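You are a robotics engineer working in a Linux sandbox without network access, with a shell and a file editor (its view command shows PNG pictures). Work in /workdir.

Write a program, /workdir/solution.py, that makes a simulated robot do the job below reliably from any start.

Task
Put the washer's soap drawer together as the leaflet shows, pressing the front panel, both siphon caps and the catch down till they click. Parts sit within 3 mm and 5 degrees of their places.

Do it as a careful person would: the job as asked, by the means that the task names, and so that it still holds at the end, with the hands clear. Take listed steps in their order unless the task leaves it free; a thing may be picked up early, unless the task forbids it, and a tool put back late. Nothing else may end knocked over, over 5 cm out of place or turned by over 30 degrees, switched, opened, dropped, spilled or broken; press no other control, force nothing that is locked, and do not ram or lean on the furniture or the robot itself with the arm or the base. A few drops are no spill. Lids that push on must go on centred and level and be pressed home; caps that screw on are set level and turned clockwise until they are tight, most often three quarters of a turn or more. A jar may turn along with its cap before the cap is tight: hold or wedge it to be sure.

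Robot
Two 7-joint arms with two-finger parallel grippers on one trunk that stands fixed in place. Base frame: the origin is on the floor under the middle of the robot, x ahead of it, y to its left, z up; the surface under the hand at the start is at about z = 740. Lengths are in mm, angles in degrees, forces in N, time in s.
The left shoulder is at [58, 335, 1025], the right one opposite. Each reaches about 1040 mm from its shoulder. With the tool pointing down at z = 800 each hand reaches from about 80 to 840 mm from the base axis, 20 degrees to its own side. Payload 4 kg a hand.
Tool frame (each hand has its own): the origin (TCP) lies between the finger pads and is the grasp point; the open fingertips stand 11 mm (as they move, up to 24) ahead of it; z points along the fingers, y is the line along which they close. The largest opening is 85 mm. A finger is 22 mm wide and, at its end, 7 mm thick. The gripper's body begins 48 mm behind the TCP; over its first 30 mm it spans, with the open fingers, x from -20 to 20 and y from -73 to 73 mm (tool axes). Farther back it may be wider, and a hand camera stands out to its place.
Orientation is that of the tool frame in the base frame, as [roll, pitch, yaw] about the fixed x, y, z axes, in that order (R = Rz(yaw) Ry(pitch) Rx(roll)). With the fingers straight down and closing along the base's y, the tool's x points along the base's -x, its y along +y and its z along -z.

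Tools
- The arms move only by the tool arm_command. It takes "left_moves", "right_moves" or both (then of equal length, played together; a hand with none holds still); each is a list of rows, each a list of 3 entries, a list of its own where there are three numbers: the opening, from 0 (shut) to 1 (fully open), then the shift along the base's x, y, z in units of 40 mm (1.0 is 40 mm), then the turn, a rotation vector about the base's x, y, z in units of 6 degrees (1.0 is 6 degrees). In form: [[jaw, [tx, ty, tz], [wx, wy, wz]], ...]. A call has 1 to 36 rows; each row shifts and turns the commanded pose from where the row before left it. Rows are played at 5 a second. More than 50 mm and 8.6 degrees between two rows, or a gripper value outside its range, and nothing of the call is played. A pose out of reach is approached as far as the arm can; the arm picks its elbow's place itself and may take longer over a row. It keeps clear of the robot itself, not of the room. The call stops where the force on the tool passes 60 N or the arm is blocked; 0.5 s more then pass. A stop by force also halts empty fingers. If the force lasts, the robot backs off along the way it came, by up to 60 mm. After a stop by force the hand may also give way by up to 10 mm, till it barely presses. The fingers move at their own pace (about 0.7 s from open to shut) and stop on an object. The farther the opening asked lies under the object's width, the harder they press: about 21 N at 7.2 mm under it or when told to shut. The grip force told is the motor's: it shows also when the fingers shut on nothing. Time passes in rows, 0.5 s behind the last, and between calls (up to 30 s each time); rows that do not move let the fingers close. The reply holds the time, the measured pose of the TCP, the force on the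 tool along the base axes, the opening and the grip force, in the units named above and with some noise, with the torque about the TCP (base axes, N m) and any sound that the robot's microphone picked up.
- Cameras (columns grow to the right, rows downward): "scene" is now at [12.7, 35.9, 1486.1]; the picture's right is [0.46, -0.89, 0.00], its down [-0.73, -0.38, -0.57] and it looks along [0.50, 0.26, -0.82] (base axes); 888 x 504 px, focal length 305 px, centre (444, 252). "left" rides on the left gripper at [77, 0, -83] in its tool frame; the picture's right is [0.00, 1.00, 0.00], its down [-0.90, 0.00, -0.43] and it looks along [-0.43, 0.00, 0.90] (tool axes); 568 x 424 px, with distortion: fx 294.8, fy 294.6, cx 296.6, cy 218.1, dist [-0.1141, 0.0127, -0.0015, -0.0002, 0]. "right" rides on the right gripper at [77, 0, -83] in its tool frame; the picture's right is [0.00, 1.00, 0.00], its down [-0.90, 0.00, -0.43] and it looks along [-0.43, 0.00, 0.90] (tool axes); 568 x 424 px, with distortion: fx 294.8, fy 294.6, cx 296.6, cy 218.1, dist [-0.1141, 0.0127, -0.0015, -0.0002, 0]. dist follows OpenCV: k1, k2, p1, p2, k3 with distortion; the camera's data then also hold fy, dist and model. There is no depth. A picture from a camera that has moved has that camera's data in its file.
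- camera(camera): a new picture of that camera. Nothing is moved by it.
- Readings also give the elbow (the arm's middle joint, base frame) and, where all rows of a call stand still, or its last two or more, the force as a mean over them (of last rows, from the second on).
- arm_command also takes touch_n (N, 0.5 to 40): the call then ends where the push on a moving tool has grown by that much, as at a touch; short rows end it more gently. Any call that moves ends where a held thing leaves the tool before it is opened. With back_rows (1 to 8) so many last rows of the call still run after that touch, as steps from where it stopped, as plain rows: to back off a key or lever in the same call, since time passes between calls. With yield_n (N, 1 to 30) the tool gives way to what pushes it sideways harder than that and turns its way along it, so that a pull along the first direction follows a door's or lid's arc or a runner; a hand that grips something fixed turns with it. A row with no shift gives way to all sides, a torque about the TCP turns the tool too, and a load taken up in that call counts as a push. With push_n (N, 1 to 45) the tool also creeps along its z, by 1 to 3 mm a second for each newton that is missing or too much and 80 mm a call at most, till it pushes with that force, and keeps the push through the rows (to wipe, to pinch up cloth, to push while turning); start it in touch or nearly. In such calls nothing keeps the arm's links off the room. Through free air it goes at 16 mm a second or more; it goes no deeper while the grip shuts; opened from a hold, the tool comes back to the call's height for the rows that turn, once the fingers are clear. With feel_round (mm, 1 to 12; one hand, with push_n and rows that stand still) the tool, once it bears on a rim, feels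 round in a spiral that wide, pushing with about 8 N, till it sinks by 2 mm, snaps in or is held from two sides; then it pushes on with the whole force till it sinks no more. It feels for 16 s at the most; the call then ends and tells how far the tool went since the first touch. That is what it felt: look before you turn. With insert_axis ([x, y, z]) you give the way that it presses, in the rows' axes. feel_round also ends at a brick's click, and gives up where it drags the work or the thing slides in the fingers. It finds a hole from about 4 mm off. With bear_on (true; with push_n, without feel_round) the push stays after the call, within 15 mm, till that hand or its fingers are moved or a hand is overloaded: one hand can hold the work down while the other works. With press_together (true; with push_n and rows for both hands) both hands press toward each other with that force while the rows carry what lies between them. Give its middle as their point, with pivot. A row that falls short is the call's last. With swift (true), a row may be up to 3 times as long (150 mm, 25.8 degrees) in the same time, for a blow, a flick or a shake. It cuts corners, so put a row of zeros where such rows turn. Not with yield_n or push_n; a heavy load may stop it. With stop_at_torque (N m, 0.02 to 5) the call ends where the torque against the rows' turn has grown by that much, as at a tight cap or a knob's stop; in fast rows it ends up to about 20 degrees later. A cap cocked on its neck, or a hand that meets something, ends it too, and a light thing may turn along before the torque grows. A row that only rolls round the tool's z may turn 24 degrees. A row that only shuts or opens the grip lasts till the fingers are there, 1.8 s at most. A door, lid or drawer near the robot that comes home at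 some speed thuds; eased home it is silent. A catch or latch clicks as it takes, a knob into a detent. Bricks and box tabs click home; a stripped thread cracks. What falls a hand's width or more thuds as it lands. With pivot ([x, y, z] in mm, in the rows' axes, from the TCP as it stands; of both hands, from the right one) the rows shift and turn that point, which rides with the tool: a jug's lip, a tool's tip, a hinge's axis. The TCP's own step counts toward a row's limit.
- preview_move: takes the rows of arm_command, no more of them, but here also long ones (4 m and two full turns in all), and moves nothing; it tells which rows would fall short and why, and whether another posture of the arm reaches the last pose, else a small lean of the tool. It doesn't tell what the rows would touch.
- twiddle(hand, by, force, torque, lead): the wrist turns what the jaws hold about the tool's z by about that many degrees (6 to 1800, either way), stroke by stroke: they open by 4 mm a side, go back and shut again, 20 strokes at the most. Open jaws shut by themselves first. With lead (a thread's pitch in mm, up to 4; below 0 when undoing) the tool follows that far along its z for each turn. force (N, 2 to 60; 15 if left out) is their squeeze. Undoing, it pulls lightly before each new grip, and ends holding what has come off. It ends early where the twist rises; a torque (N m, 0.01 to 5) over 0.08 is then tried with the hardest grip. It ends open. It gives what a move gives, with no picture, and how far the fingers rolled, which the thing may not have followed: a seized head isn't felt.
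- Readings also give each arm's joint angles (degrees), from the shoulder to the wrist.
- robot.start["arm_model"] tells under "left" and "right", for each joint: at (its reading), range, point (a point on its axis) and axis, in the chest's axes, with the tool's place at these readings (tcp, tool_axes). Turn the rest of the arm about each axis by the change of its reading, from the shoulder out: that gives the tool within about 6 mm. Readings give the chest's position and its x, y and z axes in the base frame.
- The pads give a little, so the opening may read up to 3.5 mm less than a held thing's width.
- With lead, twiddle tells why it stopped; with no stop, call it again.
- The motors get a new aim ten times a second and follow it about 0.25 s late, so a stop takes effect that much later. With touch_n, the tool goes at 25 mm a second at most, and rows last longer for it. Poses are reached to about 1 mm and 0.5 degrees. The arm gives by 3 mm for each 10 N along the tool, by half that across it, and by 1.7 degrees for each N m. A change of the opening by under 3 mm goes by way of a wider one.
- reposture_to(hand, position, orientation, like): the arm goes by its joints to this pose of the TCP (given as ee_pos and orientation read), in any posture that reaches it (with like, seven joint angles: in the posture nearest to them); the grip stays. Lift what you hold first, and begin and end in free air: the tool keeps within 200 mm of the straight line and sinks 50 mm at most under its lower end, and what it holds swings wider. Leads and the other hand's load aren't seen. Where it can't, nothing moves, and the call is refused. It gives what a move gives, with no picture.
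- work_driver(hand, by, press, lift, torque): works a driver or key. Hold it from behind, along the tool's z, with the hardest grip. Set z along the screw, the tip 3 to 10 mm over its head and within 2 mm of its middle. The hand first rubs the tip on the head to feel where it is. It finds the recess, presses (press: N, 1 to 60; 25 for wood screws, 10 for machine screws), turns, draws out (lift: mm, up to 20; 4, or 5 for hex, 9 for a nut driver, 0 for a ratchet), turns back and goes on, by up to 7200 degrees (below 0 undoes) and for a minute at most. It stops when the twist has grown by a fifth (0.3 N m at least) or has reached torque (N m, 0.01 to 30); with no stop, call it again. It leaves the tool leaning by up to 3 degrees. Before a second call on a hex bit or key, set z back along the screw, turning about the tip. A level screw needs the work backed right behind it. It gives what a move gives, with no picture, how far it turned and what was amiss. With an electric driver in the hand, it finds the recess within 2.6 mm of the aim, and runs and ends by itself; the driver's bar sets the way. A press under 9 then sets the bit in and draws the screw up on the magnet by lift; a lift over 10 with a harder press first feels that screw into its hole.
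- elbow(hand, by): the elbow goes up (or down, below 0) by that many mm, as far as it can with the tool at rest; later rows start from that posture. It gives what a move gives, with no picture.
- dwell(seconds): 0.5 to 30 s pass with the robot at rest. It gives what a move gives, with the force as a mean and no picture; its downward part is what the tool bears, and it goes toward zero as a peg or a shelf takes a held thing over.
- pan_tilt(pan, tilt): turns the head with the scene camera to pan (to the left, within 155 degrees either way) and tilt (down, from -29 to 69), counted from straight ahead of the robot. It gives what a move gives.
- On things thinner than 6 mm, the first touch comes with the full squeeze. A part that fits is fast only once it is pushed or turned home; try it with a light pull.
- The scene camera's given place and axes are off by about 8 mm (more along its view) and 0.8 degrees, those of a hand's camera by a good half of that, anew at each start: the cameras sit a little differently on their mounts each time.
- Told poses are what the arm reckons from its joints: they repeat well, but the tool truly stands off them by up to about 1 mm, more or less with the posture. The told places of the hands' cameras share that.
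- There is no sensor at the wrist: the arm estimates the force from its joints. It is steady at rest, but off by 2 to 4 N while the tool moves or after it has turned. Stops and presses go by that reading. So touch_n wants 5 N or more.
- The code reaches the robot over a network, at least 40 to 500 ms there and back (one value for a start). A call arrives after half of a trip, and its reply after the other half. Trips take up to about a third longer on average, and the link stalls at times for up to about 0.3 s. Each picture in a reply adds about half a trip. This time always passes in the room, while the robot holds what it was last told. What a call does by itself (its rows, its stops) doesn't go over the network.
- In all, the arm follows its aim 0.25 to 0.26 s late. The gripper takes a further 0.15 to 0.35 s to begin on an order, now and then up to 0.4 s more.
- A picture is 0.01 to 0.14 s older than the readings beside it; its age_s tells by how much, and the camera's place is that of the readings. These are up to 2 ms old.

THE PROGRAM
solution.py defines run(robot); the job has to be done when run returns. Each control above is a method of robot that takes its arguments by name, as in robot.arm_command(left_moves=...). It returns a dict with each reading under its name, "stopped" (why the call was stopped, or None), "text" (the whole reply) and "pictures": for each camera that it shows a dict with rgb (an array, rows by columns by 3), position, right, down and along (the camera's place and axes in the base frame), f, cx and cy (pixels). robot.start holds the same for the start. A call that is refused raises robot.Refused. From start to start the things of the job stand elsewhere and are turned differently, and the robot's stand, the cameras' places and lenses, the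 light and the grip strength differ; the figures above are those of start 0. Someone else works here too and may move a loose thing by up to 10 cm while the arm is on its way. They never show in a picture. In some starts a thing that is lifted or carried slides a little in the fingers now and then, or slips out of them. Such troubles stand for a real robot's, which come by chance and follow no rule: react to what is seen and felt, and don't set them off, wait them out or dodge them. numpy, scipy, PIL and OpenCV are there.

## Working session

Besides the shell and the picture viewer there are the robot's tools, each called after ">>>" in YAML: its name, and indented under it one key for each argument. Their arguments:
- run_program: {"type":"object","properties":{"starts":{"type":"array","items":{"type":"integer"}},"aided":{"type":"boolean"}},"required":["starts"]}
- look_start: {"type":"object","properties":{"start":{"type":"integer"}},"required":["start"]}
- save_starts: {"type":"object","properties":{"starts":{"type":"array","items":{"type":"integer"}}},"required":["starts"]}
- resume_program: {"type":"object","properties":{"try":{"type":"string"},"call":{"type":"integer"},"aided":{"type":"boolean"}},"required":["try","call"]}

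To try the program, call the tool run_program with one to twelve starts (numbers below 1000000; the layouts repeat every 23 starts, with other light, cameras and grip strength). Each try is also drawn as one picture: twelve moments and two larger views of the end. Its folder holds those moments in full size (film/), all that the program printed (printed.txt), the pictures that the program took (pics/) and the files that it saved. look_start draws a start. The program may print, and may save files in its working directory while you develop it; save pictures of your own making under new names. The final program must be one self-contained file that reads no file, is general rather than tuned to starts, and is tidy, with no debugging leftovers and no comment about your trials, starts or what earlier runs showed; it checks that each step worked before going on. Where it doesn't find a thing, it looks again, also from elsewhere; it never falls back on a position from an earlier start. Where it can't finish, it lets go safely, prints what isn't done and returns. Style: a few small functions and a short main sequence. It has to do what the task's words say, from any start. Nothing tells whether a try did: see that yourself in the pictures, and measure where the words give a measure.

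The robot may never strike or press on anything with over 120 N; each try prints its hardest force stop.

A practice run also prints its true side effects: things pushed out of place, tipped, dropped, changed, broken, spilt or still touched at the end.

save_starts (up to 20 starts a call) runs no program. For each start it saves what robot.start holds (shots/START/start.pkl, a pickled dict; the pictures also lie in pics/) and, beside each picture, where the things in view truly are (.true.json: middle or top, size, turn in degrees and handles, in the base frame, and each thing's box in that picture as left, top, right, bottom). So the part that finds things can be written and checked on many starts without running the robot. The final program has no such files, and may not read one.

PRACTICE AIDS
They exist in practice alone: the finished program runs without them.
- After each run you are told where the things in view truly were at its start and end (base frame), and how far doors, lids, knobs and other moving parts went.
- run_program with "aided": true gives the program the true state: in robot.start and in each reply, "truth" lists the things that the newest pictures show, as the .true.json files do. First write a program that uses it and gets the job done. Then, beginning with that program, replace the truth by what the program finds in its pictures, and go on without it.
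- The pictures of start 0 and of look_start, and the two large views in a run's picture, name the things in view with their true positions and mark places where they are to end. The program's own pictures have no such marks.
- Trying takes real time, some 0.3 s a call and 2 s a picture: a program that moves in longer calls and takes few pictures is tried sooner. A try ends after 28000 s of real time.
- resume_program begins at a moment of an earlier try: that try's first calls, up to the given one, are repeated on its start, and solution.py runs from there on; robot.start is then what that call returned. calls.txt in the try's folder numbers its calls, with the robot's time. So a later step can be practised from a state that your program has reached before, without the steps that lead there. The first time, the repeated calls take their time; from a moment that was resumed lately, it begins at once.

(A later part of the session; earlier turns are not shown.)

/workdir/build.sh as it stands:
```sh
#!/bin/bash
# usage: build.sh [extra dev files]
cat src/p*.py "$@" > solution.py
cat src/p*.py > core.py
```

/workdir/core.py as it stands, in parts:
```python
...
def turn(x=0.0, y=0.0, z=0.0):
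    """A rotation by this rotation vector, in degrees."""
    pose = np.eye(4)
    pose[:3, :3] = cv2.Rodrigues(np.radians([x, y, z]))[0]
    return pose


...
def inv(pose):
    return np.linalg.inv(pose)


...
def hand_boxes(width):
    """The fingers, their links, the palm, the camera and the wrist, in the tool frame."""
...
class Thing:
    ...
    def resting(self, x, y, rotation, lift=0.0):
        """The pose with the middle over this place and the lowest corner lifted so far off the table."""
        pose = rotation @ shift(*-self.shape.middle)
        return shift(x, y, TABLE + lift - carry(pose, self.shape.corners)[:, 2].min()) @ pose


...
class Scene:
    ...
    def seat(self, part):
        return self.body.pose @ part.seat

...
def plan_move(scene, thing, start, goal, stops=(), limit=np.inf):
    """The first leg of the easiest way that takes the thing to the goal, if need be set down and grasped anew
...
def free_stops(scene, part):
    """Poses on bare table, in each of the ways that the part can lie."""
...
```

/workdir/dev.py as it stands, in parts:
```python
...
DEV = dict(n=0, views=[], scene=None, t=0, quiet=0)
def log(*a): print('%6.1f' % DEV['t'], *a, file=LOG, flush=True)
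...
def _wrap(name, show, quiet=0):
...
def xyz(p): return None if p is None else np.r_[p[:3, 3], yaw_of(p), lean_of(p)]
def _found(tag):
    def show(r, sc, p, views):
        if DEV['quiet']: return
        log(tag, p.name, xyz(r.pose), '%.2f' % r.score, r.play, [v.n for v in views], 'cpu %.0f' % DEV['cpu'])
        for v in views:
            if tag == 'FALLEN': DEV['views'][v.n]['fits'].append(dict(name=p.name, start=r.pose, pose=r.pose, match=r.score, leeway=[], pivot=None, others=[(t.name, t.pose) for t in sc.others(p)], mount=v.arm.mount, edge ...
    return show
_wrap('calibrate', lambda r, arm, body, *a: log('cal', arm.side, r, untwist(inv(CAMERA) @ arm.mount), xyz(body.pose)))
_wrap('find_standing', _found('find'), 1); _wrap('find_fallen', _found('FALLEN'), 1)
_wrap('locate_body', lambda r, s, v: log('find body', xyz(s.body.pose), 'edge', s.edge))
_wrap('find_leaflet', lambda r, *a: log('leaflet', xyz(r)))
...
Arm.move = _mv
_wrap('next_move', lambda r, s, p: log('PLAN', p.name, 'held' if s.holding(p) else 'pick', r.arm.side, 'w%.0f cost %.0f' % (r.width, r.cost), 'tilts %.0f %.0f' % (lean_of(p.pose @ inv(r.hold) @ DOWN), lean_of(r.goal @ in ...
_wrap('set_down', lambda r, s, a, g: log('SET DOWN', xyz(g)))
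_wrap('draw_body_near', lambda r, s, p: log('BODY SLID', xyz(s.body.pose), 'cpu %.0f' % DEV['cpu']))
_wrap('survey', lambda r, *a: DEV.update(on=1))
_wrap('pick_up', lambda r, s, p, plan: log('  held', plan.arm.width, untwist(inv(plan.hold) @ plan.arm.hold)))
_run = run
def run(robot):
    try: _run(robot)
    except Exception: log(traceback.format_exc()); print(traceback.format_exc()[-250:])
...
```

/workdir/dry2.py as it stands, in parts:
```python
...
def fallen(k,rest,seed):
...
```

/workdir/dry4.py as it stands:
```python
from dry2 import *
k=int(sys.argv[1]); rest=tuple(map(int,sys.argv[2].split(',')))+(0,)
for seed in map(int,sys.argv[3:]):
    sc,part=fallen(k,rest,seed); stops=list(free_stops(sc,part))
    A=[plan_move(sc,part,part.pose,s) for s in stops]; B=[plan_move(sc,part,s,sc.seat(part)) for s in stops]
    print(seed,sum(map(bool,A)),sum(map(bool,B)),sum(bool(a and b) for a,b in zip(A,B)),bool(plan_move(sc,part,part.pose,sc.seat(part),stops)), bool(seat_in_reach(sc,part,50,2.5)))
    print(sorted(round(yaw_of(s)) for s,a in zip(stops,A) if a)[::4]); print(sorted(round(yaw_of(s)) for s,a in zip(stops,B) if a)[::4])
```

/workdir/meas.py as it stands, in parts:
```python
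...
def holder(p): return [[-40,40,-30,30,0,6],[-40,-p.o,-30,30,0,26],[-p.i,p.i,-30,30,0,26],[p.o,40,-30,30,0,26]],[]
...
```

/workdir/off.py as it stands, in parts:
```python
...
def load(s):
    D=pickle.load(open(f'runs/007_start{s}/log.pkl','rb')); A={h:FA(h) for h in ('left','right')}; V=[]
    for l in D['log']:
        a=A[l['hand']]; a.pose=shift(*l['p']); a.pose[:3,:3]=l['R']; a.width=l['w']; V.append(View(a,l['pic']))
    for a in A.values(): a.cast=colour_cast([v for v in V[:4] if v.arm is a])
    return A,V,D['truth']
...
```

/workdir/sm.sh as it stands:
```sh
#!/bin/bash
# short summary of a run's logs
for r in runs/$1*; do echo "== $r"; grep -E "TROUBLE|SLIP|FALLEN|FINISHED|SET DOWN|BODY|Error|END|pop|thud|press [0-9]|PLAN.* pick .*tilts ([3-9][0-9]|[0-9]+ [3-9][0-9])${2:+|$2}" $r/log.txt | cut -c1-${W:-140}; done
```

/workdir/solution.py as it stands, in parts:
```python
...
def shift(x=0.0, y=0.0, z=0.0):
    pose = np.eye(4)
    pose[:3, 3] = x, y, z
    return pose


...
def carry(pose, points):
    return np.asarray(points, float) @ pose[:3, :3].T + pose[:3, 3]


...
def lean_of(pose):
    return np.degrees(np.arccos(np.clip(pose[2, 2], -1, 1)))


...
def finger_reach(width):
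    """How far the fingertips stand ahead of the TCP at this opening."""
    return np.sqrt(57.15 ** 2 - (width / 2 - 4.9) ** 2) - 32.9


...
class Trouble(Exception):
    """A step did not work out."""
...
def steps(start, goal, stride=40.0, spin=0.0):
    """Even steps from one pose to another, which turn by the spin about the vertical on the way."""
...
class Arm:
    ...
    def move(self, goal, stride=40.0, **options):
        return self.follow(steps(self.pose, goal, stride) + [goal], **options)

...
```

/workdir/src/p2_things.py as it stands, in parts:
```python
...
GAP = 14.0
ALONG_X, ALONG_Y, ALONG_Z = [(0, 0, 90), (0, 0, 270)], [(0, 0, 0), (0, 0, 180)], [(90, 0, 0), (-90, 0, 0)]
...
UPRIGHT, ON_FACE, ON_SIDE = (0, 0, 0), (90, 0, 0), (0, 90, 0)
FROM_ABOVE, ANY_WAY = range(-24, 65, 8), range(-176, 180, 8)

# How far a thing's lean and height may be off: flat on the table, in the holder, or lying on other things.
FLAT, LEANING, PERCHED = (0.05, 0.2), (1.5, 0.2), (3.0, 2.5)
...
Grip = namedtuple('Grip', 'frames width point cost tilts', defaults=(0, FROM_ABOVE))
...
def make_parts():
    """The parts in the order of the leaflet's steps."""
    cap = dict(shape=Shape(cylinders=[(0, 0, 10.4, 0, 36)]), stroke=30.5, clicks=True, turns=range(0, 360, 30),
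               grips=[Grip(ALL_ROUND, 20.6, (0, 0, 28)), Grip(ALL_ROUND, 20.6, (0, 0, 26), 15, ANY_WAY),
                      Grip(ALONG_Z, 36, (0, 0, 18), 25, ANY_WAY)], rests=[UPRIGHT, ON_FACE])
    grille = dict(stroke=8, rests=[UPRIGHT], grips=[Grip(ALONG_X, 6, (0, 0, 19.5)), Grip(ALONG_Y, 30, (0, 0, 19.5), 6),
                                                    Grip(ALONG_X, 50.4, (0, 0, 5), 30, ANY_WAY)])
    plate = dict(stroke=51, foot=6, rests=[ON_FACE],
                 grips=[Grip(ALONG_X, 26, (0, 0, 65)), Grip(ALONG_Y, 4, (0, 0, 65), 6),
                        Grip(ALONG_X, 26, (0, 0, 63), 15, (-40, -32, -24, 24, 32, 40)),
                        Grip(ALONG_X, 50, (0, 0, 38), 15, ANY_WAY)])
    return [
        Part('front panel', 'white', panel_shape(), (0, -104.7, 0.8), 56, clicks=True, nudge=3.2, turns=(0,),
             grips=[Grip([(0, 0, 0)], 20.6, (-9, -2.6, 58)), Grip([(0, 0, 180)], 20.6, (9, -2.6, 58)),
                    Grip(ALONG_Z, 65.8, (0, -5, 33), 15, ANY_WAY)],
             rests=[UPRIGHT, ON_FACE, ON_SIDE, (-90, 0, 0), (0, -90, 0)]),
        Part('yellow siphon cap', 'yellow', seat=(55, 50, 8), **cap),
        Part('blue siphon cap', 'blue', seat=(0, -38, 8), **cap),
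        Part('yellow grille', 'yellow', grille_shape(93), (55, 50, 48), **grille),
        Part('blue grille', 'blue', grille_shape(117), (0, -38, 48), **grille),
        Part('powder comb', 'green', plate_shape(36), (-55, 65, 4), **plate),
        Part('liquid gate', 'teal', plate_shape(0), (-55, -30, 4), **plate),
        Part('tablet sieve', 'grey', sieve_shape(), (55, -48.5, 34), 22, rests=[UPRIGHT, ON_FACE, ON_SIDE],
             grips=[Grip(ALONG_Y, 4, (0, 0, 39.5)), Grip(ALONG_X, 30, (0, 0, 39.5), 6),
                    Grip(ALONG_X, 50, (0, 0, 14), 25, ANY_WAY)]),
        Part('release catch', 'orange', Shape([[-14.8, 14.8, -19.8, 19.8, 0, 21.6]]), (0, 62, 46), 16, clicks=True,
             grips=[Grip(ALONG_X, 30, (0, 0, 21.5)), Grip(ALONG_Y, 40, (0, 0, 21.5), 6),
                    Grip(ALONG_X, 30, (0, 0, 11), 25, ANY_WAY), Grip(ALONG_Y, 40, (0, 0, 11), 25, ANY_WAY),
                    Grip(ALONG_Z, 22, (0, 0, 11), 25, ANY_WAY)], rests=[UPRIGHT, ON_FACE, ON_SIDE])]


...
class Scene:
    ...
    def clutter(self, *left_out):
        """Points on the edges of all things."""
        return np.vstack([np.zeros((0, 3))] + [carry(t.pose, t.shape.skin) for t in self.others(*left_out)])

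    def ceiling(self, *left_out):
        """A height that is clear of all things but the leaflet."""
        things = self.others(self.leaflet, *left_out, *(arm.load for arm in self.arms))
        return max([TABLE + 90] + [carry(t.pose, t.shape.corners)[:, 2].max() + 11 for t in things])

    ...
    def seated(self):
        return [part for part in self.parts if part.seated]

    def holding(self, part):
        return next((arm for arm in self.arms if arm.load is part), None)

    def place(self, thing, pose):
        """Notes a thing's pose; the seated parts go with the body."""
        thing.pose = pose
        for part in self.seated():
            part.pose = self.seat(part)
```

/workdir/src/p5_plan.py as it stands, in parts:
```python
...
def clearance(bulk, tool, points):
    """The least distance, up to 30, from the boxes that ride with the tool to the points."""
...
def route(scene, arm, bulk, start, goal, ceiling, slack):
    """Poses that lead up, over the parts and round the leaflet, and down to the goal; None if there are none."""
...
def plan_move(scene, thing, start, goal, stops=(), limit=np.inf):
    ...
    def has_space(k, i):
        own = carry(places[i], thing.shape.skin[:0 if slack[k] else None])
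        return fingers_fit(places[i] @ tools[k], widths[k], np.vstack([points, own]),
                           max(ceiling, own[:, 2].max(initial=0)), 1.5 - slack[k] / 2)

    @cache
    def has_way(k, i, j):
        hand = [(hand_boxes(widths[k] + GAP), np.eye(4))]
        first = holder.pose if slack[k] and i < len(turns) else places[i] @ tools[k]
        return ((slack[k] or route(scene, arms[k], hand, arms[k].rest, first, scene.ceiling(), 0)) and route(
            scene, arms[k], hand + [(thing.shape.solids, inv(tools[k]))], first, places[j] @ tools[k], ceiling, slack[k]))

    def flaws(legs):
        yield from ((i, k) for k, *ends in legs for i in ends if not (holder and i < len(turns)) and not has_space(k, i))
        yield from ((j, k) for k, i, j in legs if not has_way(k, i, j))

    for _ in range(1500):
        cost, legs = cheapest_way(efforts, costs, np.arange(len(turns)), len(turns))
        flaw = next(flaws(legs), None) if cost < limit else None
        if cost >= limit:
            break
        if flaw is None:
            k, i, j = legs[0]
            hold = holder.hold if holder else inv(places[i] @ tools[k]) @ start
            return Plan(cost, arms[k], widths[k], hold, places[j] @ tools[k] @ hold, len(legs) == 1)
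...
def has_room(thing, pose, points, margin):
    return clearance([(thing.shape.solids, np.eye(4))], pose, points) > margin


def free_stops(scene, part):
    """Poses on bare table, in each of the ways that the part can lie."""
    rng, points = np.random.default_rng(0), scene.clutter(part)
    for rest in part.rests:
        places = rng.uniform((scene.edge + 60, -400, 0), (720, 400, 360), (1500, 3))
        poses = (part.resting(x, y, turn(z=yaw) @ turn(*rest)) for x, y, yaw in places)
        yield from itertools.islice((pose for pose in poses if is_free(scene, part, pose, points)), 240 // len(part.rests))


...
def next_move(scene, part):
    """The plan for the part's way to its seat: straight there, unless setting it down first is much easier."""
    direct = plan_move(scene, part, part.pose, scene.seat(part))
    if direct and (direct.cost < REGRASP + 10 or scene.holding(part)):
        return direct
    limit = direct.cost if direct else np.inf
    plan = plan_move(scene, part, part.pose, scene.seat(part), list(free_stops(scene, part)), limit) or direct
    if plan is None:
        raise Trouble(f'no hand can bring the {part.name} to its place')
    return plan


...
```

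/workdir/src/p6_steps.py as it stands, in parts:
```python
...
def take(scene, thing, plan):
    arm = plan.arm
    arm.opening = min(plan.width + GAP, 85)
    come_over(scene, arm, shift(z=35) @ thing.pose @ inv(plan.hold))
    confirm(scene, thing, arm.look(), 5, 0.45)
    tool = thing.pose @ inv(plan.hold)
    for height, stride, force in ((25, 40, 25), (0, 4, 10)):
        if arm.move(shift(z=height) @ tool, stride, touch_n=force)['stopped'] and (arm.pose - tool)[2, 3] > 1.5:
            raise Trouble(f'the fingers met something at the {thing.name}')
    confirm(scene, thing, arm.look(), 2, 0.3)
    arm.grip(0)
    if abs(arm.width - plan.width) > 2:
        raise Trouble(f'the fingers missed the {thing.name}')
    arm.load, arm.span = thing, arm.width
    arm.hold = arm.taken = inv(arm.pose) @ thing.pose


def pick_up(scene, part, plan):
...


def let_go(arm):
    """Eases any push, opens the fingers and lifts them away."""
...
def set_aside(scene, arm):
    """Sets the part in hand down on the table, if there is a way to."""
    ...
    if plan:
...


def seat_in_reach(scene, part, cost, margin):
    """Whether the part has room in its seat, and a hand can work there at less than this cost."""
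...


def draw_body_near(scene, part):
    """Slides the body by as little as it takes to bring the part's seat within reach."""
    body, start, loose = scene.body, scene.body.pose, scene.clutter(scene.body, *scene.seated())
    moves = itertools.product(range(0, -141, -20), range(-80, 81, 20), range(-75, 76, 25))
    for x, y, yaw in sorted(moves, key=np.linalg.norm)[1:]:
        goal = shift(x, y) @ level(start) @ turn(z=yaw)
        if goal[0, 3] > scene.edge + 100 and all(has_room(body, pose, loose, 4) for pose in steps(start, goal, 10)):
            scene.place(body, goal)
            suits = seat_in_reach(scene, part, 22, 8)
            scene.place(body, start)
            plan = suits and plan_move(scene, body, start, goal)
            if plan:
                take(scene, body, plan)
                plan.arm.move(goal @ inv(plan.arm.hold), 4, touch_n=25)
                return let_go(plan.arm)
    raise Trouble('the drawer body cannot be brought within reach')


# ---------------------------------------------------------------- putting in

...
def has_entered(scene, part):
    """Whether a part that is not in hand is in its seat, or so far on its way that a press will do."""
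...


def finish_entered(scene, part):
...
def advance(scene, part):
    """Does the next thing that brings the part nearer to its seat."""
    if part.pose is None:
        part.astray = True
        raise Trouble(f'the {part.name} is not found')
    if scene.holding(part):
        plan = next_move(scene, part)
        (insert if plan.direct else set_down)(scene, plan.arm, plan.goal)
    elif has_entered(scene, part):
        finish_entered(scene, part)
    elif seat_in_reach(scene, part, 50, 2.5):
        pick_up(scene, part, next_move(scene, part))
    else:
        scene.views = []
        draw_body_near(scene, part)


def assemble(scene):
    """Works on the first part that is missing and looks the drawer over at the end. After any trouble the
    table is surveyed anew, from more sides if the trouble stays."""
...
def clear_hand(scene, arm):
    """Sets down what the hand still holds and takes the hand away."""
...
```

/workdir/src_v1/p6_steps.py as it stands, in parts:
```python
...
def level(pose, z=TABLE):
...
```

```bash
cd /workdir && python3 - <<'EOF'
def sub(f,a,b):
    s=open(f).read(); assert s.count(a)==1,(f,a,s.count(a)); open(f,'w').write(s.replace(a,b))
f='src/p5_plan.py'
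s=open(f).read()
a=s.index('    @cache\n    def has_way'); b=s.index('    for _ in range(1500)')
s=s[:a]+'''    @cache
    def has_way(k, i, j=None):
        """Whether the empty hand gets to place i, or with the thing from there to place j."""
        bulk = [(hand_boxes(widths[k] + GAP), np.eye(4))]
        first = holder.pose if slack[k] and i < len(turns) else places[i] @ tools[k]
        if j is None:
            return slack[k] or route(scene, arms[k], bulk, arms[k].rest, first, scene.ceiling(), 0)
        return route(scene, arms[k], bulk + [(thing.shape.solids, inv(tools[k]))], first, places[j] @ tools[k], ceiling, slack[k])

    def flaws(legs):
        yield from ((i, k) for k, *ends in legs for i in ends if not (holder and i < len(turns)) and not has_space(k, i))
        yield from ((i, k) for k, i, _ in legs if not has_way(k, i))
        yield from ((max(i, j), k) for k, i, j in legs if not has_way(k, i, j))

'''+s[b:]
open(f,'w').write(s)
f='src/p2_things.py'
sub(f,"""                        Grip(ALONG_X, 50, (0, 0, 38), 15, ANY_WAY)])""","""                        Grip(ALONG_X, 50, (0, 0, 38), 15, ANY_WAY), Grip(ALONG_X, 26, (0, 0, 62), 20, ACROSS),
                        Grip(ALONG_X, 50, (0, 0, 10), 25, ACROSS), Grip(ALONG_Z, 70, (0, 0, 35), 25, ANY_WAY)])""")
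sub(f,"FROM_ABOVE, ANY_WAY = range(-24, 65, 8), range(-176, 180, 8)","FROM_ABOVE, ANY_WAY = range(-24, 65, 8), range(-176, 180, 8)\nACROSS = [tilt for tilt in ANY_WAY if 45 < abs(tilt) < 135]")
EOF
(python3 dry2.py 5 90,0 23 v > /tmp/a.txt 2>&1 & sleep 2; python3 dry2.py 6 90,0 23  > /tmp/b.txt 2>&1; wait); cat /tmp/a.txt /tmp/b.txt
```

```text
0 [744.  96. 122.] TROUBLE no hand can bring the powder c 1.0
1 [758. -55. -18.] pcoR34/26 0.9
2 [551. -70. -42.] pcoR0/70>90 pcoL50/26 2.8
3 [ 557. -197. -150.] pcoR50/26 0.8
4 [639. -10.  63.] pcoR2/50>90 pcoR50/26 2.5
5 [ 858. -158.   84.] TROUBLE no hand can bring the powder c 0.7
6 [ 772. -227.  135.] pcoR6/50>90 pcoR50/26 3.2
7 [ 697. -138.  -64.] pcoL42/26 1.2
8 [715. -88. 152.] pcoR0/70>90 pcoL50/26 2.1
9 [ 813. -396.   23.] TROUBLE no hand can bring the powder c 0.6
10 [ 733. -157.  122.] pcoR0/70>90 pcoL50/26 2.1
11 [ 790. -232.   10.] TROUBLE no hand can bring the powder c 0.7
12 [ 792. -176.   65.] pcoR12/70>90 pcoR50/26 3.4
13 [ 860. -137.    1.] pcoR36/70>90 pcoL50/26 3.4
14 [ 616. -215.  -50.] pcoR42/26 1.0
15 [ 631. -124.  -20.] pcoR26/26 0.8
16 [ 558. -170.  -71.] pcoR0/70>90 pcoL42/26 3.2
17 [ 689. -120.  133.] pcoR0/70>90 pcoR50/26 3.5
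18 [617. -93.  30.] pcoR26/26 1.2
19 [809. -62.  22.] pcoR20/70>90 pcoR50/26 3.1
20 [ 708.  -44. -172.] TROUBLE no hand can bring the powder c 1.3
21 [ 649. -266.   99.] pcoR0/70>90 pcoR66/26 2.3
22 [ 666. -247. -125.] pcoR50/26 0.9
powder comb (90, 0, 0) 18 of 23
7 [701. -47.  81.] TROUBLE no hand can bring the liquid g 0.9
9 [ 775. -411.   23.] TROUBLE no hand can bring the liquid g 0.9
19 [792. -16.  22.] TROUBLE no hand can bring the liquid g 1.0
liquid gate (90, 0, 0) 20 of 23
```

```bash
cd /workdir && python3 dry4.py 5 90,0 0 20 | grep -v "^\["; sed -n '/^def plan_move/,/^def has_room/p' src/p5_plan.py | sed -n 1,22p
```

```text
0 101 151 54 False True
20 138 152 93 False True
def plan_move(scene, thing, start, goal, stops=(), limit=np.inf):
    """The first leg of the easiest way that takes the thing to the goal, if need be set down and grasped anew
    at some of the stops; None if there is none under the limit. A thing in hand stays in that hand at first."""
    holder, turns = scene.holding(thing), [turn(z=yaw) for yaw in thing.turns]
    ways = [(arm, *grasp) for arm in scene.arms for grasp in thing.grasps]
    fresh = len(ways)
    if holder:
        ways += [(holder, 0, holder.span - 4, t @ inv(holder.hold)) for t in turns]
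    places = [start @ t for t in turns] + [goal] + list(stops)
    arms, costs, widths, tools = (np.array(column) for column in zip(*ways))
    corners = np.array([carry(tool, box_corners(hand_boxes(width)).reshape(-1, 3)) for tool, width in zip(tools, widths)])
    slack, ceiling, points = 4.0 * (np.arange(len(ways)) >= fresh), scene.ceiling(thing), scene.clutter(thing)
    efforts = np.full((len(places), len(ways)), np.inf)
    for (i, place), arm in itertools.product(enumerate(places), scene.arms):
        k = (arms == arm) & (tools[:, :3, 2] @ place[2, :3] < -0.3)
        efforts[i, k] = strain(arm, place @ tools[k], (corners[k] @ place[2, :3]).min(1) + place[2, 3], ceiling, slack[k])
    efforts[len(turns) + 1:] += np.array([min(lean_of(stop), 15) for stop in stops]).reshape(-1, 1)
    if holder:
        efforts[:len(turns)] = np.where(slack > 0, 0, np.inf)

    @cache
    def has_space(k, i):
```

```bash
cd /workdir && python3 - <<'EOF'
f='src/p5_plan.py'
s=open(f).read()
a=s.index('    @cache\n    def has_way'); b=s.index('    for _ in range(1500)')
s=s[:a]+'''    @cache
    def has_way(k, i, j=None):
        """Whether the hand gets with the thing from place i to place j, or else to its rest."""
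        bulk = [(hand_boxes(widths[k] + GAP), np.eye(4)), (thing.shape.solids, inv(tools[k]))]
        first = holder.pose if slack[k] and i < len(turns) else places[i] @ tools[k]
        return route(scene, arms[k], bulk, first, arms[k].rest if j is None else places[j] @ tools[k], ceiling, slack[k])

    def flaws(legs):
        ends = [(i, k) for k, *ends in legs for i in ends if not (holder and i < len(turns))]
        yield from ((i, k) for i, k in ends if not has_space(k, i))
        yield from ((i, k) for i, k in ends if thing in scene.parts and not has_way(k, i))
        yield from ((j if j > len(turns) else i, k) for k, i, j in legs if not has_way(k, i, j))

'''+s[b:]
open(f,'w').write(s)
EOF
(python3 dry2.py 5 90,0 23 > /tmp/a.txt 2>&1; python3 dry2.py 6 90,0 23  >> /tmp/a.txt 2>&1;  python3 dry2.py 1 90,0 23  >> /tmp/a.txt 2>&1 & sleep 2; python3 dry.py > /tmp/b.txt 2>&1; wait); cat /tmp/a.txt /tmp/b.txt
```

```text
0 [744.  96. 122.] TROUBLE no hand can bring the powder c 0.6
5 [ 858. -158.   84.] TROUBLE no hand can bring the powder c 1.0
9 [ 813. -396.   23.] TROUBLE no hand can bring the powder c 0.9
11 [ 790. -232.   10.] TROUBLE no hand can bring the powder c 0.8
20 [ 708.  -44. -172.] TROUBLE no hand can bring the powder c 1.1
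powder comb (90, 0, 0) 18 of 23
7 [701. -47.  81.] TROUBLE no hand can bring the liquid g 0.7
9 [ 775. -411.   23.] TROUBLE no hand can bring the liquid g 0.7
19 [792. -16.  22.] TROUBLE no hand can bring the liquid g 0.8
liquid gate (90, 0, 0) 20 of 23
0 [669.  -9.  63.] TROUBLE no hand can bring the yellow s 2.5
2 [767.  46.  20.] TROUBLE no hand can bring the yellow s 1.6
5 [826.  55.  16.] TROUBLE no hand can bring the yellow s 2.4
16 [758.  34. 125.] TROUBLE no hand can bring the yellow s 2.0
20 [ 780.   78. -172.] TROUBLE no hand can bring the yellow s 3.3
yellow siphon cap (90, 0, 0) 18 of 23
0 fpaL0/20 ycaL16/20 bcaL0/20 ygrR0/6 bgrL0/6 pcoR16/26 lgaR0/26 tsiR0/4 rcaL0/40 2.6
1 dboL16/3 fpaL0/20 ycaR24/20 bcaL0/20 ygrL0/6 bgrL0/6 pcoR24/26 lgaR40/26 tsiL0/4 rcaL0/40 3.6
2 fpaL0/20 ycaR0/20>0 ycaL0/20 bcaL8/20 ygrR0/6>0 ygrL0/6 bgrL0/6 pcoL8/26 lgaR0/26 tsiL8/4 rcaL0/30 10.3
3 fpaL16/20 ycaR0/20 bcaL0/20 ygrL0/6 bgrL0/6 pcoR0/26 lgaR0/26 tsiR8/30 rcaL0/30 3.7
4 fpaL8/20 ycaL16/20 bcaL8/20 ygrR0/6 bgrL0/6 pcoL0/26 lgaL0/26 tsiL8/4 rcaL16/40 4.1
5 fpaL0/20 ycaL24/20 bcaL0/20 ygrL24/6 bgrL16/30 pcoR40/26 lgaR24/26 tsiR0/4 rcaL8/30 4.5
6 fpaL0/20 ycaR16/20 bcaL0/20 ygrR56/6 bgrL0/6 pcoR0/26 lgaR8/4 tsiR0/4 rcaL0/30 4.5
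7 fpaL0/20 ycaR24/20 bcaL0/20 ygrL16/6 bgrL0/6 pcoR56/4 lgaR24/26 tsiL0/4 rcaL16/30 4.1
8 dboL16/3 fpaL16/20 ycaR16/20 bcaL0/20 ygrL0/6 bgrL0/6 pcoR8/26 lgaL16/4 tsiR24/30 rcaL0/30 3.1
9 fpaL0/20 ycaR8/20 bcaL8/20 ygrR8/6 bgrR0/30 pcoR16/26 lgaR16/26 tsiR0/4 rcaL16/30 4.4
10 fpaL24/20 ycaL8/20 bcaL8/20 ygrR16/30 bgrR0/6 pcoR16/26 lgaR8/26 tsiR16/4 rcaL0/30 3.2
11 fpaL0/20 ycaR0/20 bcaL0/20 ygrR0/6 bgrR8/6 pcoR0/26 lgaR0/26 tsiR0/4 rcaL0/30 2.9
12 fpaL0/20 ycaR0/20 bcaL0/20 ygrR0/6 bgrL0/6 pcoR8/4 lgaR16/4 tsiR0/4 rcaR0/30 2.5
13 fpaL8/20 ycaR16/20 bcaL8/20 ygrL8/6 bgrL0/6 pcoR24/26 lgaR16/26 tsiR8/4 rcaL0/30 2.7
14 fpaL0/20 ycaR0/20 bcaL16/20 ygrR0/6 bgrL0/6 pcoR0/26 lgaR0/26 tsiR0/4 rcaR0/30 4.6
15 fpaL0/20>0 fpaL40/20 ycaR0/20 bcaL8/20 ygrL0/6 bgrL8/6 pcoR0/26 lgaR0/26 tsiR16/4 rcaL0/30 7.2
16 fpaL0/20 ycaR24/20 bcaL16/20 ygrL8/30 bgrL0/6 pcoR8/26 lgaR0/26 tsiR8/4 rcaL0/30 2.8
17 fpaL0/20 ycaR0/20 bcaL0/20 ygrR0/6 bgrL0/6 pcoR0/26 lgaR8/26 tsiR0/4 rcaL0/30 2.2
18 dboL0/3 fpaL8/20 ycaR8/20 bcaL0/20 ygrL0/6 bgrL0/6 pcoR8/26 lgaR24/26 tsiR24/30 rcaL0/30 3.7
19 fpaL0/20>0 fpaL0/20 ycaR8/20 bcaL0/20 ygrL0/6 bgrL0/6 pcoR24/4 lgaR40/4 tsiL0/4 rcaL0/30 5.2
20 fpaL0/20 ycaL16/20 bcaL0/20 ygrL0/6 bgrL0/30 pcoL24/4 lgaL16/4 tsiL0/4 rcaL0/30 2.1
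21 fpaL0/20>0 fpaR16/20 ycaR8/20 bcaR24/20 ygrR0/30 bgrR0/6 pcoR0/26 lgaR0/26 tsiR16/4 rcaL0/30 6.5
22 fpaL8/20 ycaR16/20 bcaL0/20 ygrR16/6 bgrL0/6 pcoR8/26 lgaR0/26 tsiR0/4 rcaL0/30 2.5
```

```bash
cd /workdir && cat > dry5.py <<'EOF'
from dry2 import *
k=int(sys.argv[1]); rest=tuple(map(int,sys.argv[2].split(',')))+(0,)
cw=core.cheapest_way
def c2(e,c,s,g):
    r=cw(e,c,s,g); L.append((round(min(r[0],999)),[tuple(map(int,l)) for l in r[1]],np.isfinite(e[:g+1]).sum(1).tolist())); return r
core.cheapest_way=c2
for seed in map(int,sys.argv[3:]):
    L=[]; sc,part=fallen(k,rest,seed); stops=list(free_stops(sc,part)); print(len(stops))
    plan_move(sc,part,part.pose,sc.seat(part),stops); print(len(L)); [print(l) for l in L[:3]+L[-3:]]
EOF
python3 dry5.py 5 90,0 0
```

```text
240
1
(999, [], [54, 53, 111])
(999, [], [54, 53, 111])
```

```bash
cd /workdir && python3 - <<'EOF'
def sub(f,a,b):
    s=open(f).read(); assert s.count(a)==1,(f,a,s.count(a)); open(f,'w').write(s.replace(a,b))
sub('src/p5_plan.py',"poses = (part.resting(x, y, turn(z=yaw) @ turn(*rest)) for x, y, yaw in places)","poses = (part.resting(x, y, turn(z=yaw) @ turn(*rest) @ turn(z=rng.choice(part.turns))) for x, y, yaw in places)")
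EOF
(for a in "5 90,0" "6 90,0" "1 90,0" "8 90,0" "8 180,0"; do python3 dry2.py $a 23; done > /tmp/a.txt 2>&1 & sleep 2; for a in "0 90,0" "0 -90,0" "0 180,0" "7 90,0" "7 0,90" "3 0,0" "1 180,0"; do python3 dry2.py $a 23; done > /tmp/b.txt 2>&1; wait); cat /tmp/a.txt /tmp/b.txt | cut -c1-100
```

```text
11 [ 790. -232.   10.] TROUBLE no hand can bring the powder c 0.6
powder comb (90, 0, 0) 22 of 23
19 [792. -16.  22.] TROUBLE no hand can bring the liquid g 0.7
liquid gate (90, 0, 0) 22 of 23
0 [669.  -9.  63.] TROUBLE no hand can bring the yellow s 8.6
2 [767.  46.  20.] TROUBLE no hand can bring the yellow s 3.8
5 [826.  55.  16.] TROUBLE no hand can bring the yellow s 3.2
16 [758.  34. 125.] TROUBLE no hand can bring the yellow s 3.6
20 [ 780.   78. -172.] TROUBLE no hand can bring the yellow s 4.4
yellow siphon cap (90, 0, 0) 18 of 23
9 [596.  67.  23.] TROUBLE no hand can bring the release  1.5
release catch (90, 0, 0) 22 of 23
9 [596.  67.   0.] TROUBLE no hand can bring the release  0.8
release catch (180, 0, 0) 22 of 23
0 [640. 303.  16.] TROUBLE no hand can bring the front pa 1.0
15 [723. 215. -20.] TROUBLE no hand can bring the front pa 1.4
front panel (90, 0, 0) 21 of 23
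0 [640. 303.  16.] TROUBLE no hand can bring the front pa 0.9
7 [630. 295. -64.] TROUBLE no hand can bring the front pa 1.5
15 [723. 215. -20.] TROUBLE no hand can bring the front pa 1.0
front panel (-90, 0, 0) 20 of 23
0 [548. 206.   0.] TROUBLE no hand can bring the front pa 1.3
1 [696. 312.   0.] dboL16/3 TROUBLE no hand can bring the front pa 2.5
2 [567. 327.   0.] TROUBLE no hand can bring the front pa 1.6
3 [454. 360.   0.] TROUBLE no hand can bring the front pa 2.1
4 [606. 360.   0.] TROUBLE no hand can bring the front pa 2.0
5 [526. 175.   0.] TROUBLE no hand can bring the front pa 1.4
6 [592. 315.   0.] TROUBLE no hand can bring the front pa 1.7
7 [689. 376.   0.] TROUBLE no hand can bring the front pa 1.5
8 [634. 392.   0.] dboL16/3 TROUBLE no hand can bring the front pa 2.2
9 [748. 225.   0.] TROUBLE no hand can bring the front pa 1.1
10 [549. 272.   0.] TROUBLE no hand can bring the front pa 1.2
11 [687. 214.   0.] TROUBLE no hand can bring the front pa 1.1
12 [663. 292.   0.] TROUBLE no hand can bring the front pa 1.4
13 [660. 378.   0.] TROUBLE no hand can bring the front pa 1.1
14 [540. 288.   0.] TROUBLE no hand can bring the front pa 0.9
15 [665. 157.   0.] TROUBLE no hand can bring the front pa 1.1
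16 [655. 289.   0.] TROUBLE no hand can bring the front pa 1.7
17 [567. 190.   0.] TROUBLE no hand can bring the front pa 1.0
18 [845. 216.   0.] dboL0/3 TROUBLE no hand can bring the front pa 3.4
19 [711. 370.   0.] TROUBLE no hand can bring the front pa 1.4
20 [646. 348.   0.] TROUBLE no hand can bring the front pa 1.8
21 [554. 149.   0.] TROUBLE no hand can bring the front pa 1.2
22 [656. 246.   0.] TROUBLE no hand can bring the front pa 1.7
front panel (180, 0, 0) 0 of 23
tablet sieve (90, 0, 0) 23 of 23
0 [453. -76.   1.] TROUBLE no hand can bring the tablet s 0.6
2 [507. -60.  33.] TROUBLE no hand can bring the tablet s 0.6
4 [550.  11.  63.] TROUBLE no hand can bring the tablet s 0.8
5 [577. -57. 103.] TROUBLE no hand can bring the tablet s 0.6
7 [524. 112. -64.] TROUBLE no hand can bring the tablet s 0.6
10 [ 590. -194.  122.] TROUBLE no hand can bring the tablet s 0.5
11 [ 617. -221.   10.] TROUBLE no hand can bring the tablet s 0.4
13 [535. 106.   1.] TROUBLE no hand can bring the tablet s 0.5
14 [ 487. -118.   23.] TROUBLE no hand can bring the tablet s 0.6
15 [ 646. -145.   16.] TROUBLE no hand can bring the tablet s 0.6
18 [ 582. -115.   30.] TROUBLE no hand can bring the tablet s 0.6
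20 [614. -33.  -5.] TROUBLE no hand can bring the tablet s 0.6
21 [ 731. -277.   40.] TROUBLE no hand can bring the tablet s 0.5
tablet sieve (0, 90, 0) 10 of 23
yellow grille (0, 0, 0) 23 of 23
0 [669.  -9.   0.] TROUBLE no hand can bring the yellow s 7.7
2 [767.  46.   0.] TROUBLE no hand can bring the yellow s 5.3
5 [826.  55.   0.] TROUBLE no hand can bring the yellow s 4.9
6 [ 749. -142.    0.] TROUBLE no hand can bring the yellow s 6.3
8 [699. -33.   0.] TROUBLE no hand can bring the yellow s 7.8
12 [ 694. -133.    0.] TROUBLE no hand can bring the yellow s 8.4
16 [758.  34.   0.] TROUBLE no hand can bring the yellow s 6.1
20 [780.  78.   0.] TROUBLE no hand can bring the yellow s 5.5
yellow siphon cap (180, 0, 0) 15 of 23
```

```bash
cd /workdir && python3 - <<'EOF'
def sub(f,a,b):
    s=open(f).read(); assert s.count(a)==1,(f,a,s.count(a)); open(f,'w').write(s.replace(a,b))
sub('src/p2_things.py',"""                    Grip(ALONG_X, 50, (0, 0, 14), 25, ANY_WAY)]),""","""                    Grip(ALONG_X, 50, (0, 0, 14), 25, ANY_WAY), Grip(ALONG_Y, 4, (0, 0, 37), 25, ANY_WAY)]),""")
f='src/p6_steps.py'
sub(f,"""    for height, stride, force in ((25, 40, 25), (0, 4, 10)):
        if arm.move(shift(z=height) @ tool, stride, touch_n=force)['stopped'] and (arm.pose - tool)[2, 3] > 1.5:
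            raise Trouble(f'the fingers met something at the {thing.name}')
""","""    for height, stride, force in ((25, 40, 25), (0, 4, 10)):
        if arm.move(shift(z=height) @ tool, stride, touch_n=force)['stopped'] and (arm.pose - tool)[2, 3] > 2.5:
            raise Trouble(f'the fingers met something at the {thing.name}')
    if np.ptp(carry(thing.pose, thing.shape.corners)[:, 2]) < 6:
        arm.move(shift(z=-9) @ tool, 1.5, touch_n=6)
        arm.move(shift(z=(finger_reach(arm.width) - finger_reach(plan.width)) * tool[2, 2]) @ arm.pose)
""")
sub(f,'''def draw_body_near(scene, part):
    """Slides the body by as little as it takes to bring the part's seat within reach."""
    body, start, loose = scene.body, scene.body.pose, scene.clutter(scene.body, *scene.seated())
    moves = itertools.product(range(0, -141, -20), range(-80, 81, 20), range(-75, 76, 25))
    for x, y, yaw in sorted(moves, key=np.linalg.norm)[1:]:
        goal = shift(x, y) @ level(start) @ turn(z=yaw)
        if goal[0, 3] > scene.edge + 100 and all(has_room(body, pose, loose, 4) for pose in steps(start, goal, 10)):
            scene.place(body, goal)
            suits = seat_in_reach(scene, part, 22, 8)
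''','''def slide_body(scene, part):
    """Slides the body by as little as it takes to bring the part's seat within reach and to make room at the part."""
    body, start, loose = scene.body, scene.body.pose, scene.clutter(scene.body, *scene.seated())
    moves = itertools.product(range(40, -141, -20), range(-80, 81, 20), range(-75, 76, 25))
    margin = min(4, clearance([(body.shape.solids, np.eye(4))], start, loose) - 0.5)
    for x, y, yaw in sorted(moves, key=np.linalg.norm)[1:]:
        goal = shift(x, y) @ level(start) @ turn(z=yaw)
        if goal[0, 3] > scene.edge + 100 and all(has_room(body, pose, loose, margin) for pose in steps(start, goal, 10)):
            scene.place(body, goal)
            suits = has_room(part, part.pose, carry(goal, body.shape.skin), 29) and seat_in_reach(scene, part, 22, 8)
''')
sub(f,"raise Trouble('the drawer body cannot be brought within reach')","raise Trouble(f'no hand can bring the {part.name} to its place')")
sub(f,"""    if scene.holding(part):
        plan = next_move(scene, part)
        (insert if plan.direct else set_down)(scene, plan.arm, plan.goal)
    elif has_entered(scene, part):
        finish_entered(scene, part)
    elif seat_in_reach(scene, part, 50, 2.5):
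        pick_up(scene, part, next_move(scene, part))
    else:
        scene.views = []
        draw_body_near(scene, part)
""","""    if scene.holding(part):
        plan = next_move(scene, part)
        if plan is None:
            set_aside(scene, scene.holding(part))
            raise Trouble(f'the {part.name} cannot be put in as it is held')
        (insert if plan.direct else set_down)(scene, plan.arm, plan.goal)
    elif has_entered(scene, part):
        finish_entered(scene, part)
    elif plan := seat_in_reach(scene, part, 50, 2.5) and next_move(scene, part):
        pick_up(scene, part, plan)
    else:
        scene.views = []
        slide_body(scene, part)
""")
sub('src/p5_plan.py',"""    plan = plan_move(scene, part, part.pose, scene.seat(part), list(free_stops(scene, part)), limit) or direct
    if plan is None:
        raise Trouble(f'no hand can bring the {part.name} to its place')
    return plan
""","""    return plan_move(scene, part, part.pose, scene.seat(part), list(free_stops(scene, part)), limit) or direct
""")
d='dev.py'
sub(d,"_wrap('draw_body_near'","_wrap('slide_body'")
sub(d,"_wrap('next_move', lambda r, s, p: log(","_wrap('next_move', lambda r, s, p: log('NO PLAN', p.name) if r is None else log(")
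sub(d,"""        log(tag, p.name, xyz(r.pose), '%.2f' % r.score, r.play, [v.n for v in views], 'cpu %.0f' % DEV['cpu'])
""","""        if tag == 'FALLEN':
            t = DEV.get('T', {}).get({'front panel': 'drawer front panel'}.get(p.name, p.name))
            log(tag, p.name, None if r.pose is None else np.r_[carry(r.pose, p.shape.middle), lean_of(r.pose)].round(), '%.2f' % r.score, 'FLP'[[FLAT, LEANING, PERCHED].index(r.play)], 'v%d-%d' % (views[0].n, views[-1].n), 'cpu %.0f' % DEV['cpu'], t and ('true', np.r_[t['centre'], t['tilt']]))
        else: log(tag, p.name, xyz(r.pose), '%.2f' % r.score, r.play, [v.n for v in views], 'cpu %.0f' % DEV['cpu'])
""")
sub(d,"""_run = run
def run(robot):
""","""_travel = travel
def travel(scene, arm, goal):
    if arm.load and arm.load.name in DEV.get('drops', {}) and np.linalg.norm((goal - arm.pose)[:2, 3]) > 60:
        f = DEV['drops'].pop(arm.load.name); real = scene.robot
        class Fake:
            def arm_command(s, **k):
                key = f'{arm.side}_moves'; rows = k[key]; d = np.cumsum([np.hypot(*r[1][:2]) for r in rows]); n = max(0, int(np.searchsorted(d, f * d[-1])) - 2)
                rows = rows[:n] + [[min(1, (arm.span + 14) / 85), r[1], r[2]] for r in rows[n:n + 5]]
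                r = real.arm_command(**{key: rows}); r['stopped'] = 'the held thing left the tool'; log('INJECTED', arm.load.name, f); return r
        arm.robot = Fake()
        try: return _travel(scene, arm, goal)
        finally: arm.robot = real
    return _travel(scene, arm, goal)
_advance = advance
def advance(scene, part):
    if 'drops' in DEV:
        if part.name in SKIP or DEV.setdefault('tr', Counter())[part.name] >= 4:
            log('SKIPPED', part.name); scene.parts.remove(part); DEV.setdefault('skipped', []).append(part)
            if scene.holding(part): clear_hand(scene, scene.holding(part))
            return
        try: return _advance(scene, part)
        except Trouble: DEV['tr'][part.name] += 1; raise
    return _advance(scene, part)
_others = Scene.others
Scene.others = lambda s, *k: _others(s, *k) + [p for p in DEV.get('skipped', []) if p.pose is not None and p not in k]
SKIP, DROP = [], []
_run = run
def run(robot):
    if robot.start.get('truth'):
        rng = np.random.default_rng(int(abs(robot.start['left_ee_pos'][0] * 10 + robot.start['right_ee_pos'][1] * 100)))
        DEV['drops'] = {p.name: round(rng.uniform(*WHERE), 2) for p in make_parts() if any(k in p.name for k in DROP)}
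        cam = robot.camera
        def camera(**k):
            r = cam(**k); T = r.get('truth') or []; DEV.setdefault('T', {}).update(T if isinstance(T, dict) else {t['name']: t for t in T}); return r
        robot.camera = camera
""")
EOF
sed -i 's/TROUBLE|SLIP|/TROUBLE|INJECTED|SKIPPED|NO PLAN|SLIP|/' sm.sh
echo "SKIP = []; DROP = ['panel', 'cap', 'comb', 'gate']; WHERE = (0.1, 0.5)" > inj.py; ./build.sh dev.py inj.py; python3 -c "import ast;ast.parse(open('solution.py').read())"; python3 dry.py 1 8 18; python3 dry2.py 1 90,0 6
```

```text
1 dboL16/3 fpaL0/20 ycaR24/20 bcaL0/20 ygrL0/6 bgrL0/6 pcoR24/26 lgaR40/26 tsiL0/4 rcaL0/40 3.6
8 dboL16/3 fpaL16/20 ycaR16/20 bcaL0/20 ygrL0/6 bgrL0/6 pcoR8/26 lgaL16/4 tsiR24/30 rcaL0/30 3.3
18 dboL0/3 fpaL8/20 ycaR8/20 bcaL0/20 ygrL0/6 bgrL0/6 pcoR8/26 lgaR24/26 tsiR24/30 rcaL0/30 3.4
2 [767.  46.  20.] dboL0/3 dboL0/3 dboL0/3 dboL0/3 dboL0/3 dboL0/3 dboL0/3 dboL0/3 dboL0/3 dboL0/3 dboL0/3 dboL0/3 dboL0/3 dboL0/3 77.5
5 [826.  55.  16.] dboL0/3 dboL0/3 dboL0/3 dboL0/3 dboL0/3 dboL0/3 dboL0/3 dboL0/3 dboL0/3 dboL0/3 dboL0/3 dboL0/3 dboL0/3 dboL0/3 60.2
yellow siphon cap (90, 0, 0) 4 of 6
```

```bash
cd /workdir && python3 - <<'EOF'
f='src/p6_steps.py'
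s=open(f).read()
a=s.index('def slide_body'); b=s.index('# ---------------------------------------------------------------- putting in')
s=s[:a]+'''def body_suits(scene, part, pose):
    """Whether, with the body at this pose, there is room round the part and its seat is in easy reach."""
    start = scene.body.pose
    scene.place(scene.body, pose)
    suits = has_room(part, part.pose, carry(pose, scene.body.shape.skin), 29) and seat_in_reach(scene, part, 22, 8)
    scene.place(scene.body, start)
    return suits


def slide_body(scene, part):
    """Slides the body by as little as it takes to make it suit the part."""
    body, start, loose = scene.body, scene.body.pose, scene.clutter(scene.body, *scene.seated())
    margin = min(4, clearance([(body.shape.solids, np.eye(4))], start, loose) - 0.5)
    moves = itertools.product(range(40, -141, -20), range(-80, 81, 20), range(-75, 76, 25))
    for x, y, yaw in [] if body_suits(scene, part, start) else sorted(moves, key=np.linalg.norm):
        goal = shift(x, y) @ level(start) @ turn(z=yaw)
        if goal[0, 3] > scene.edge + 100 and all(has_room(body, pose, loose, margin) for pose in steps(start, goal, 10)):
            if plan := body_suits(scene, part, goal) and plan_move(scene, body, start, goal):
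                take(scene, body, plan)
                plan.arm.move(goal @ inv(plan.arm.hold), 4, touch_n=25)
                return let_go(plan.arm)
    raise Trouble(f'no hand can bring the {part.name} to its place')


'''+s[b:]
open(f,'w').write(s)
EOF
./build.sh dev.py inj.py; python3 dry.py 1 8 18
```

```text
1 dboL16/3 fpaL0/20 ycaR24/20 bcaL0/20 ygrL0/6 bgrL0/6 pcoR24/26 lgaR40/26 tsiL0/4 rcaL0/40 4.9
8 dboL16/3 fpaL16/20 ycaR16/20 bcaL0/20 ygrL0/6 bgrL0/6 pcoR8/26 lgaL16/4 tsiR24/30 rcaL0/30 4.2
18 dboL0/3 fpaL8/20 ycaR8/20 bcaL0/20 ygrL0/6 bgrL0/6 pcoR8/26 lgaR24/26 tsiR24/30 rcaL0/30 4.4
```

>>> run_program:
  starts: [11,22]
  aided: true

```text
start 11: the program ran to its end; ended at 2520 s after 958 calls; force stops 0; side effects: none; picture: runs/023_start11/film.png
truly, at the start (base frame, mm): soap drawer body middle [489.0, -2.0, 771.0], turned -173.0 degrees; blue grille middle [713.0, -39.0, 753.0], turned 169.0 degrees; yellow grille middle [645.0, -202.0, 753.0], turned -112.0 degrees; tablet sieve middle [580.0, -311.0, 762.0], turned -95.0 degrees; liquid gate middle [720.0, -305.0, 781.0], turned -98.0 degrees; powder comb middle [760.0, -310.0, 781.0], turned -98.0 degrees; blue siphon cap middle [729.0, 180.0, 758.0], turned -61.0 degrees; yellow siphon cap middle [737.0, -222.0, 758.0], turned -167.0 degrees; release catch middle [502.0, 175.0, 751.0], turned 33.0 degrees; drawer front panel middle [653.0, 173.0, 773.0], turned -98.0 degrees; small pine holder middle [740.0, -308.0, 753.0], turned -8.0 degrees
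truly, at the end (base frame, mm): soap drawer body middle [490.0, -8.0, 771.0], turned -173.0 degrees; blue grille middle [486.0, 30.0, 801.0], turned 7.0 degrees; yellow grille middle [442.0, -64.0, 801.0], turned 7.0 degrees; tablet sieve middle [429.0, 34.0, 796.0], turned -173.0 degrees; liquid gate middle [541.0, 28.0, 779.0], turned 7.0 degrees; powder comb middle [552.0, -66.0, 779.0], turned -173.0 degrees; release catch middle [494.0, 181.0, 751.0], turned 31.0 degrees; drawer front panel middle [557.0, 199.0, 767.0], turned 36.0 degrees
Looking again: the front panel slipped out of the fingers
Looking again: the front panel is not where it was
Looking again: the yellow siphon cap slipped out of the fingers
Looking again: the blue siphon cap is not found
Looking again: the blue siphon cap slipped out of the fingers
Looking again: no camera gets there
Looking again: the fingers met something at the blue siphon cap
Looking again: the fingers met something at the blue siphon cap
Looking again: the yellow grille is not where it was
Looking again: the blue grille slipped out of the fingers
Looking again: the blue grille does not go in
Looking again: the powder comb slipped out of the fingers
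Looking again: the liquid gate slipped out of the fingers
Looking again: the liquid gate slipped out of the fingers
Looking again: the release catch is not found
Looking again: the release catch is not found
Looking again: the release catch is not found
Looking again: the release catch is not found

start 22: the program ran to its end; ended at 1672 s after 679 calls; force stops 0; side effects: none; picture: runs/023_start22/film.png
truly, at the start (base frame, mm): soap drawer body middle [666.0, -10.0, 771.0], turned -17.0 degrees; blue grille middle [527.0, 385.0, 753.0], turned 148.0 degrees; yellow grille middle [471.0, -168.0, 753.0], turned -143.0 degrees; tablet sieve middle [480.0, -324.0, 762.0], turned 81.0 degrees; liquid gate middle [722.0, -300.0, 781.0], turned -126.0 degrees; powder comb middle [754.0, -324.0, 781.0], turned -126.0 degrees; blue siphon cap middle [717.0, 169.0, 758.0], turned 172.0 degrees; yellow siphon cap middle [694.0, -211.0, 758.0], turned -127.0 degrees; release catch middle [474.0, 213.0, 751.0], turned -118.0 degrees; drawer front panel middle [686.0, 243.0, 773.0], turned 15.0 degrees; small pine holder middle [738.0, -312.0, 753.0], turned -36.0 degrees
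truly, at the end (base frame, mm): soap drawer body middle [685.0, -47.0, 771.0], turned 7.0 degrees; blue grille middle [689.0, -85.0, 801.0], turned 7.0 degrees; yellow grille middle [733.0, 10.0, 801.0], turned -173.0 degrees; tablet sieve middle [745.0, -88.0, 796.0], turned 7.0 degrees; liquid gate middle [634.0, -84.0, 779.0], turned -173.0 degrees; powder comb middle [622.0, 11.0, 779.0], turned -173.0 degrees; yellow siphon cap middle [733.0, 9.0, 766.0], turned -145.0 degrees; release catch middle [677.0, 15.0, 797.0], turned -173.0 degrees; drawer front panel middle [668.0, 179.0, 753.0], turned 13.0 degrees
Looking again: the front panel slipped out of the fingers
Looking again: no hand can bring the front panel to its place
Looking again: no hand can bring the front panel to its place
Looking again: no hand can bring the front panel to its place
Looking again: the yellow siphon cap slipped out of the fingers
Looking again: the blue siphon cap is not found
Looking again: no hand can bring the blue siphon cap to its place
Looking again: the blue siphon cap slipped out of the fingers
Looking again: the yellow grille is not where it was
Looking again: the powder comb slipped out of the fingers
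Looking again: the liquid gate slipped out of the fingers
```

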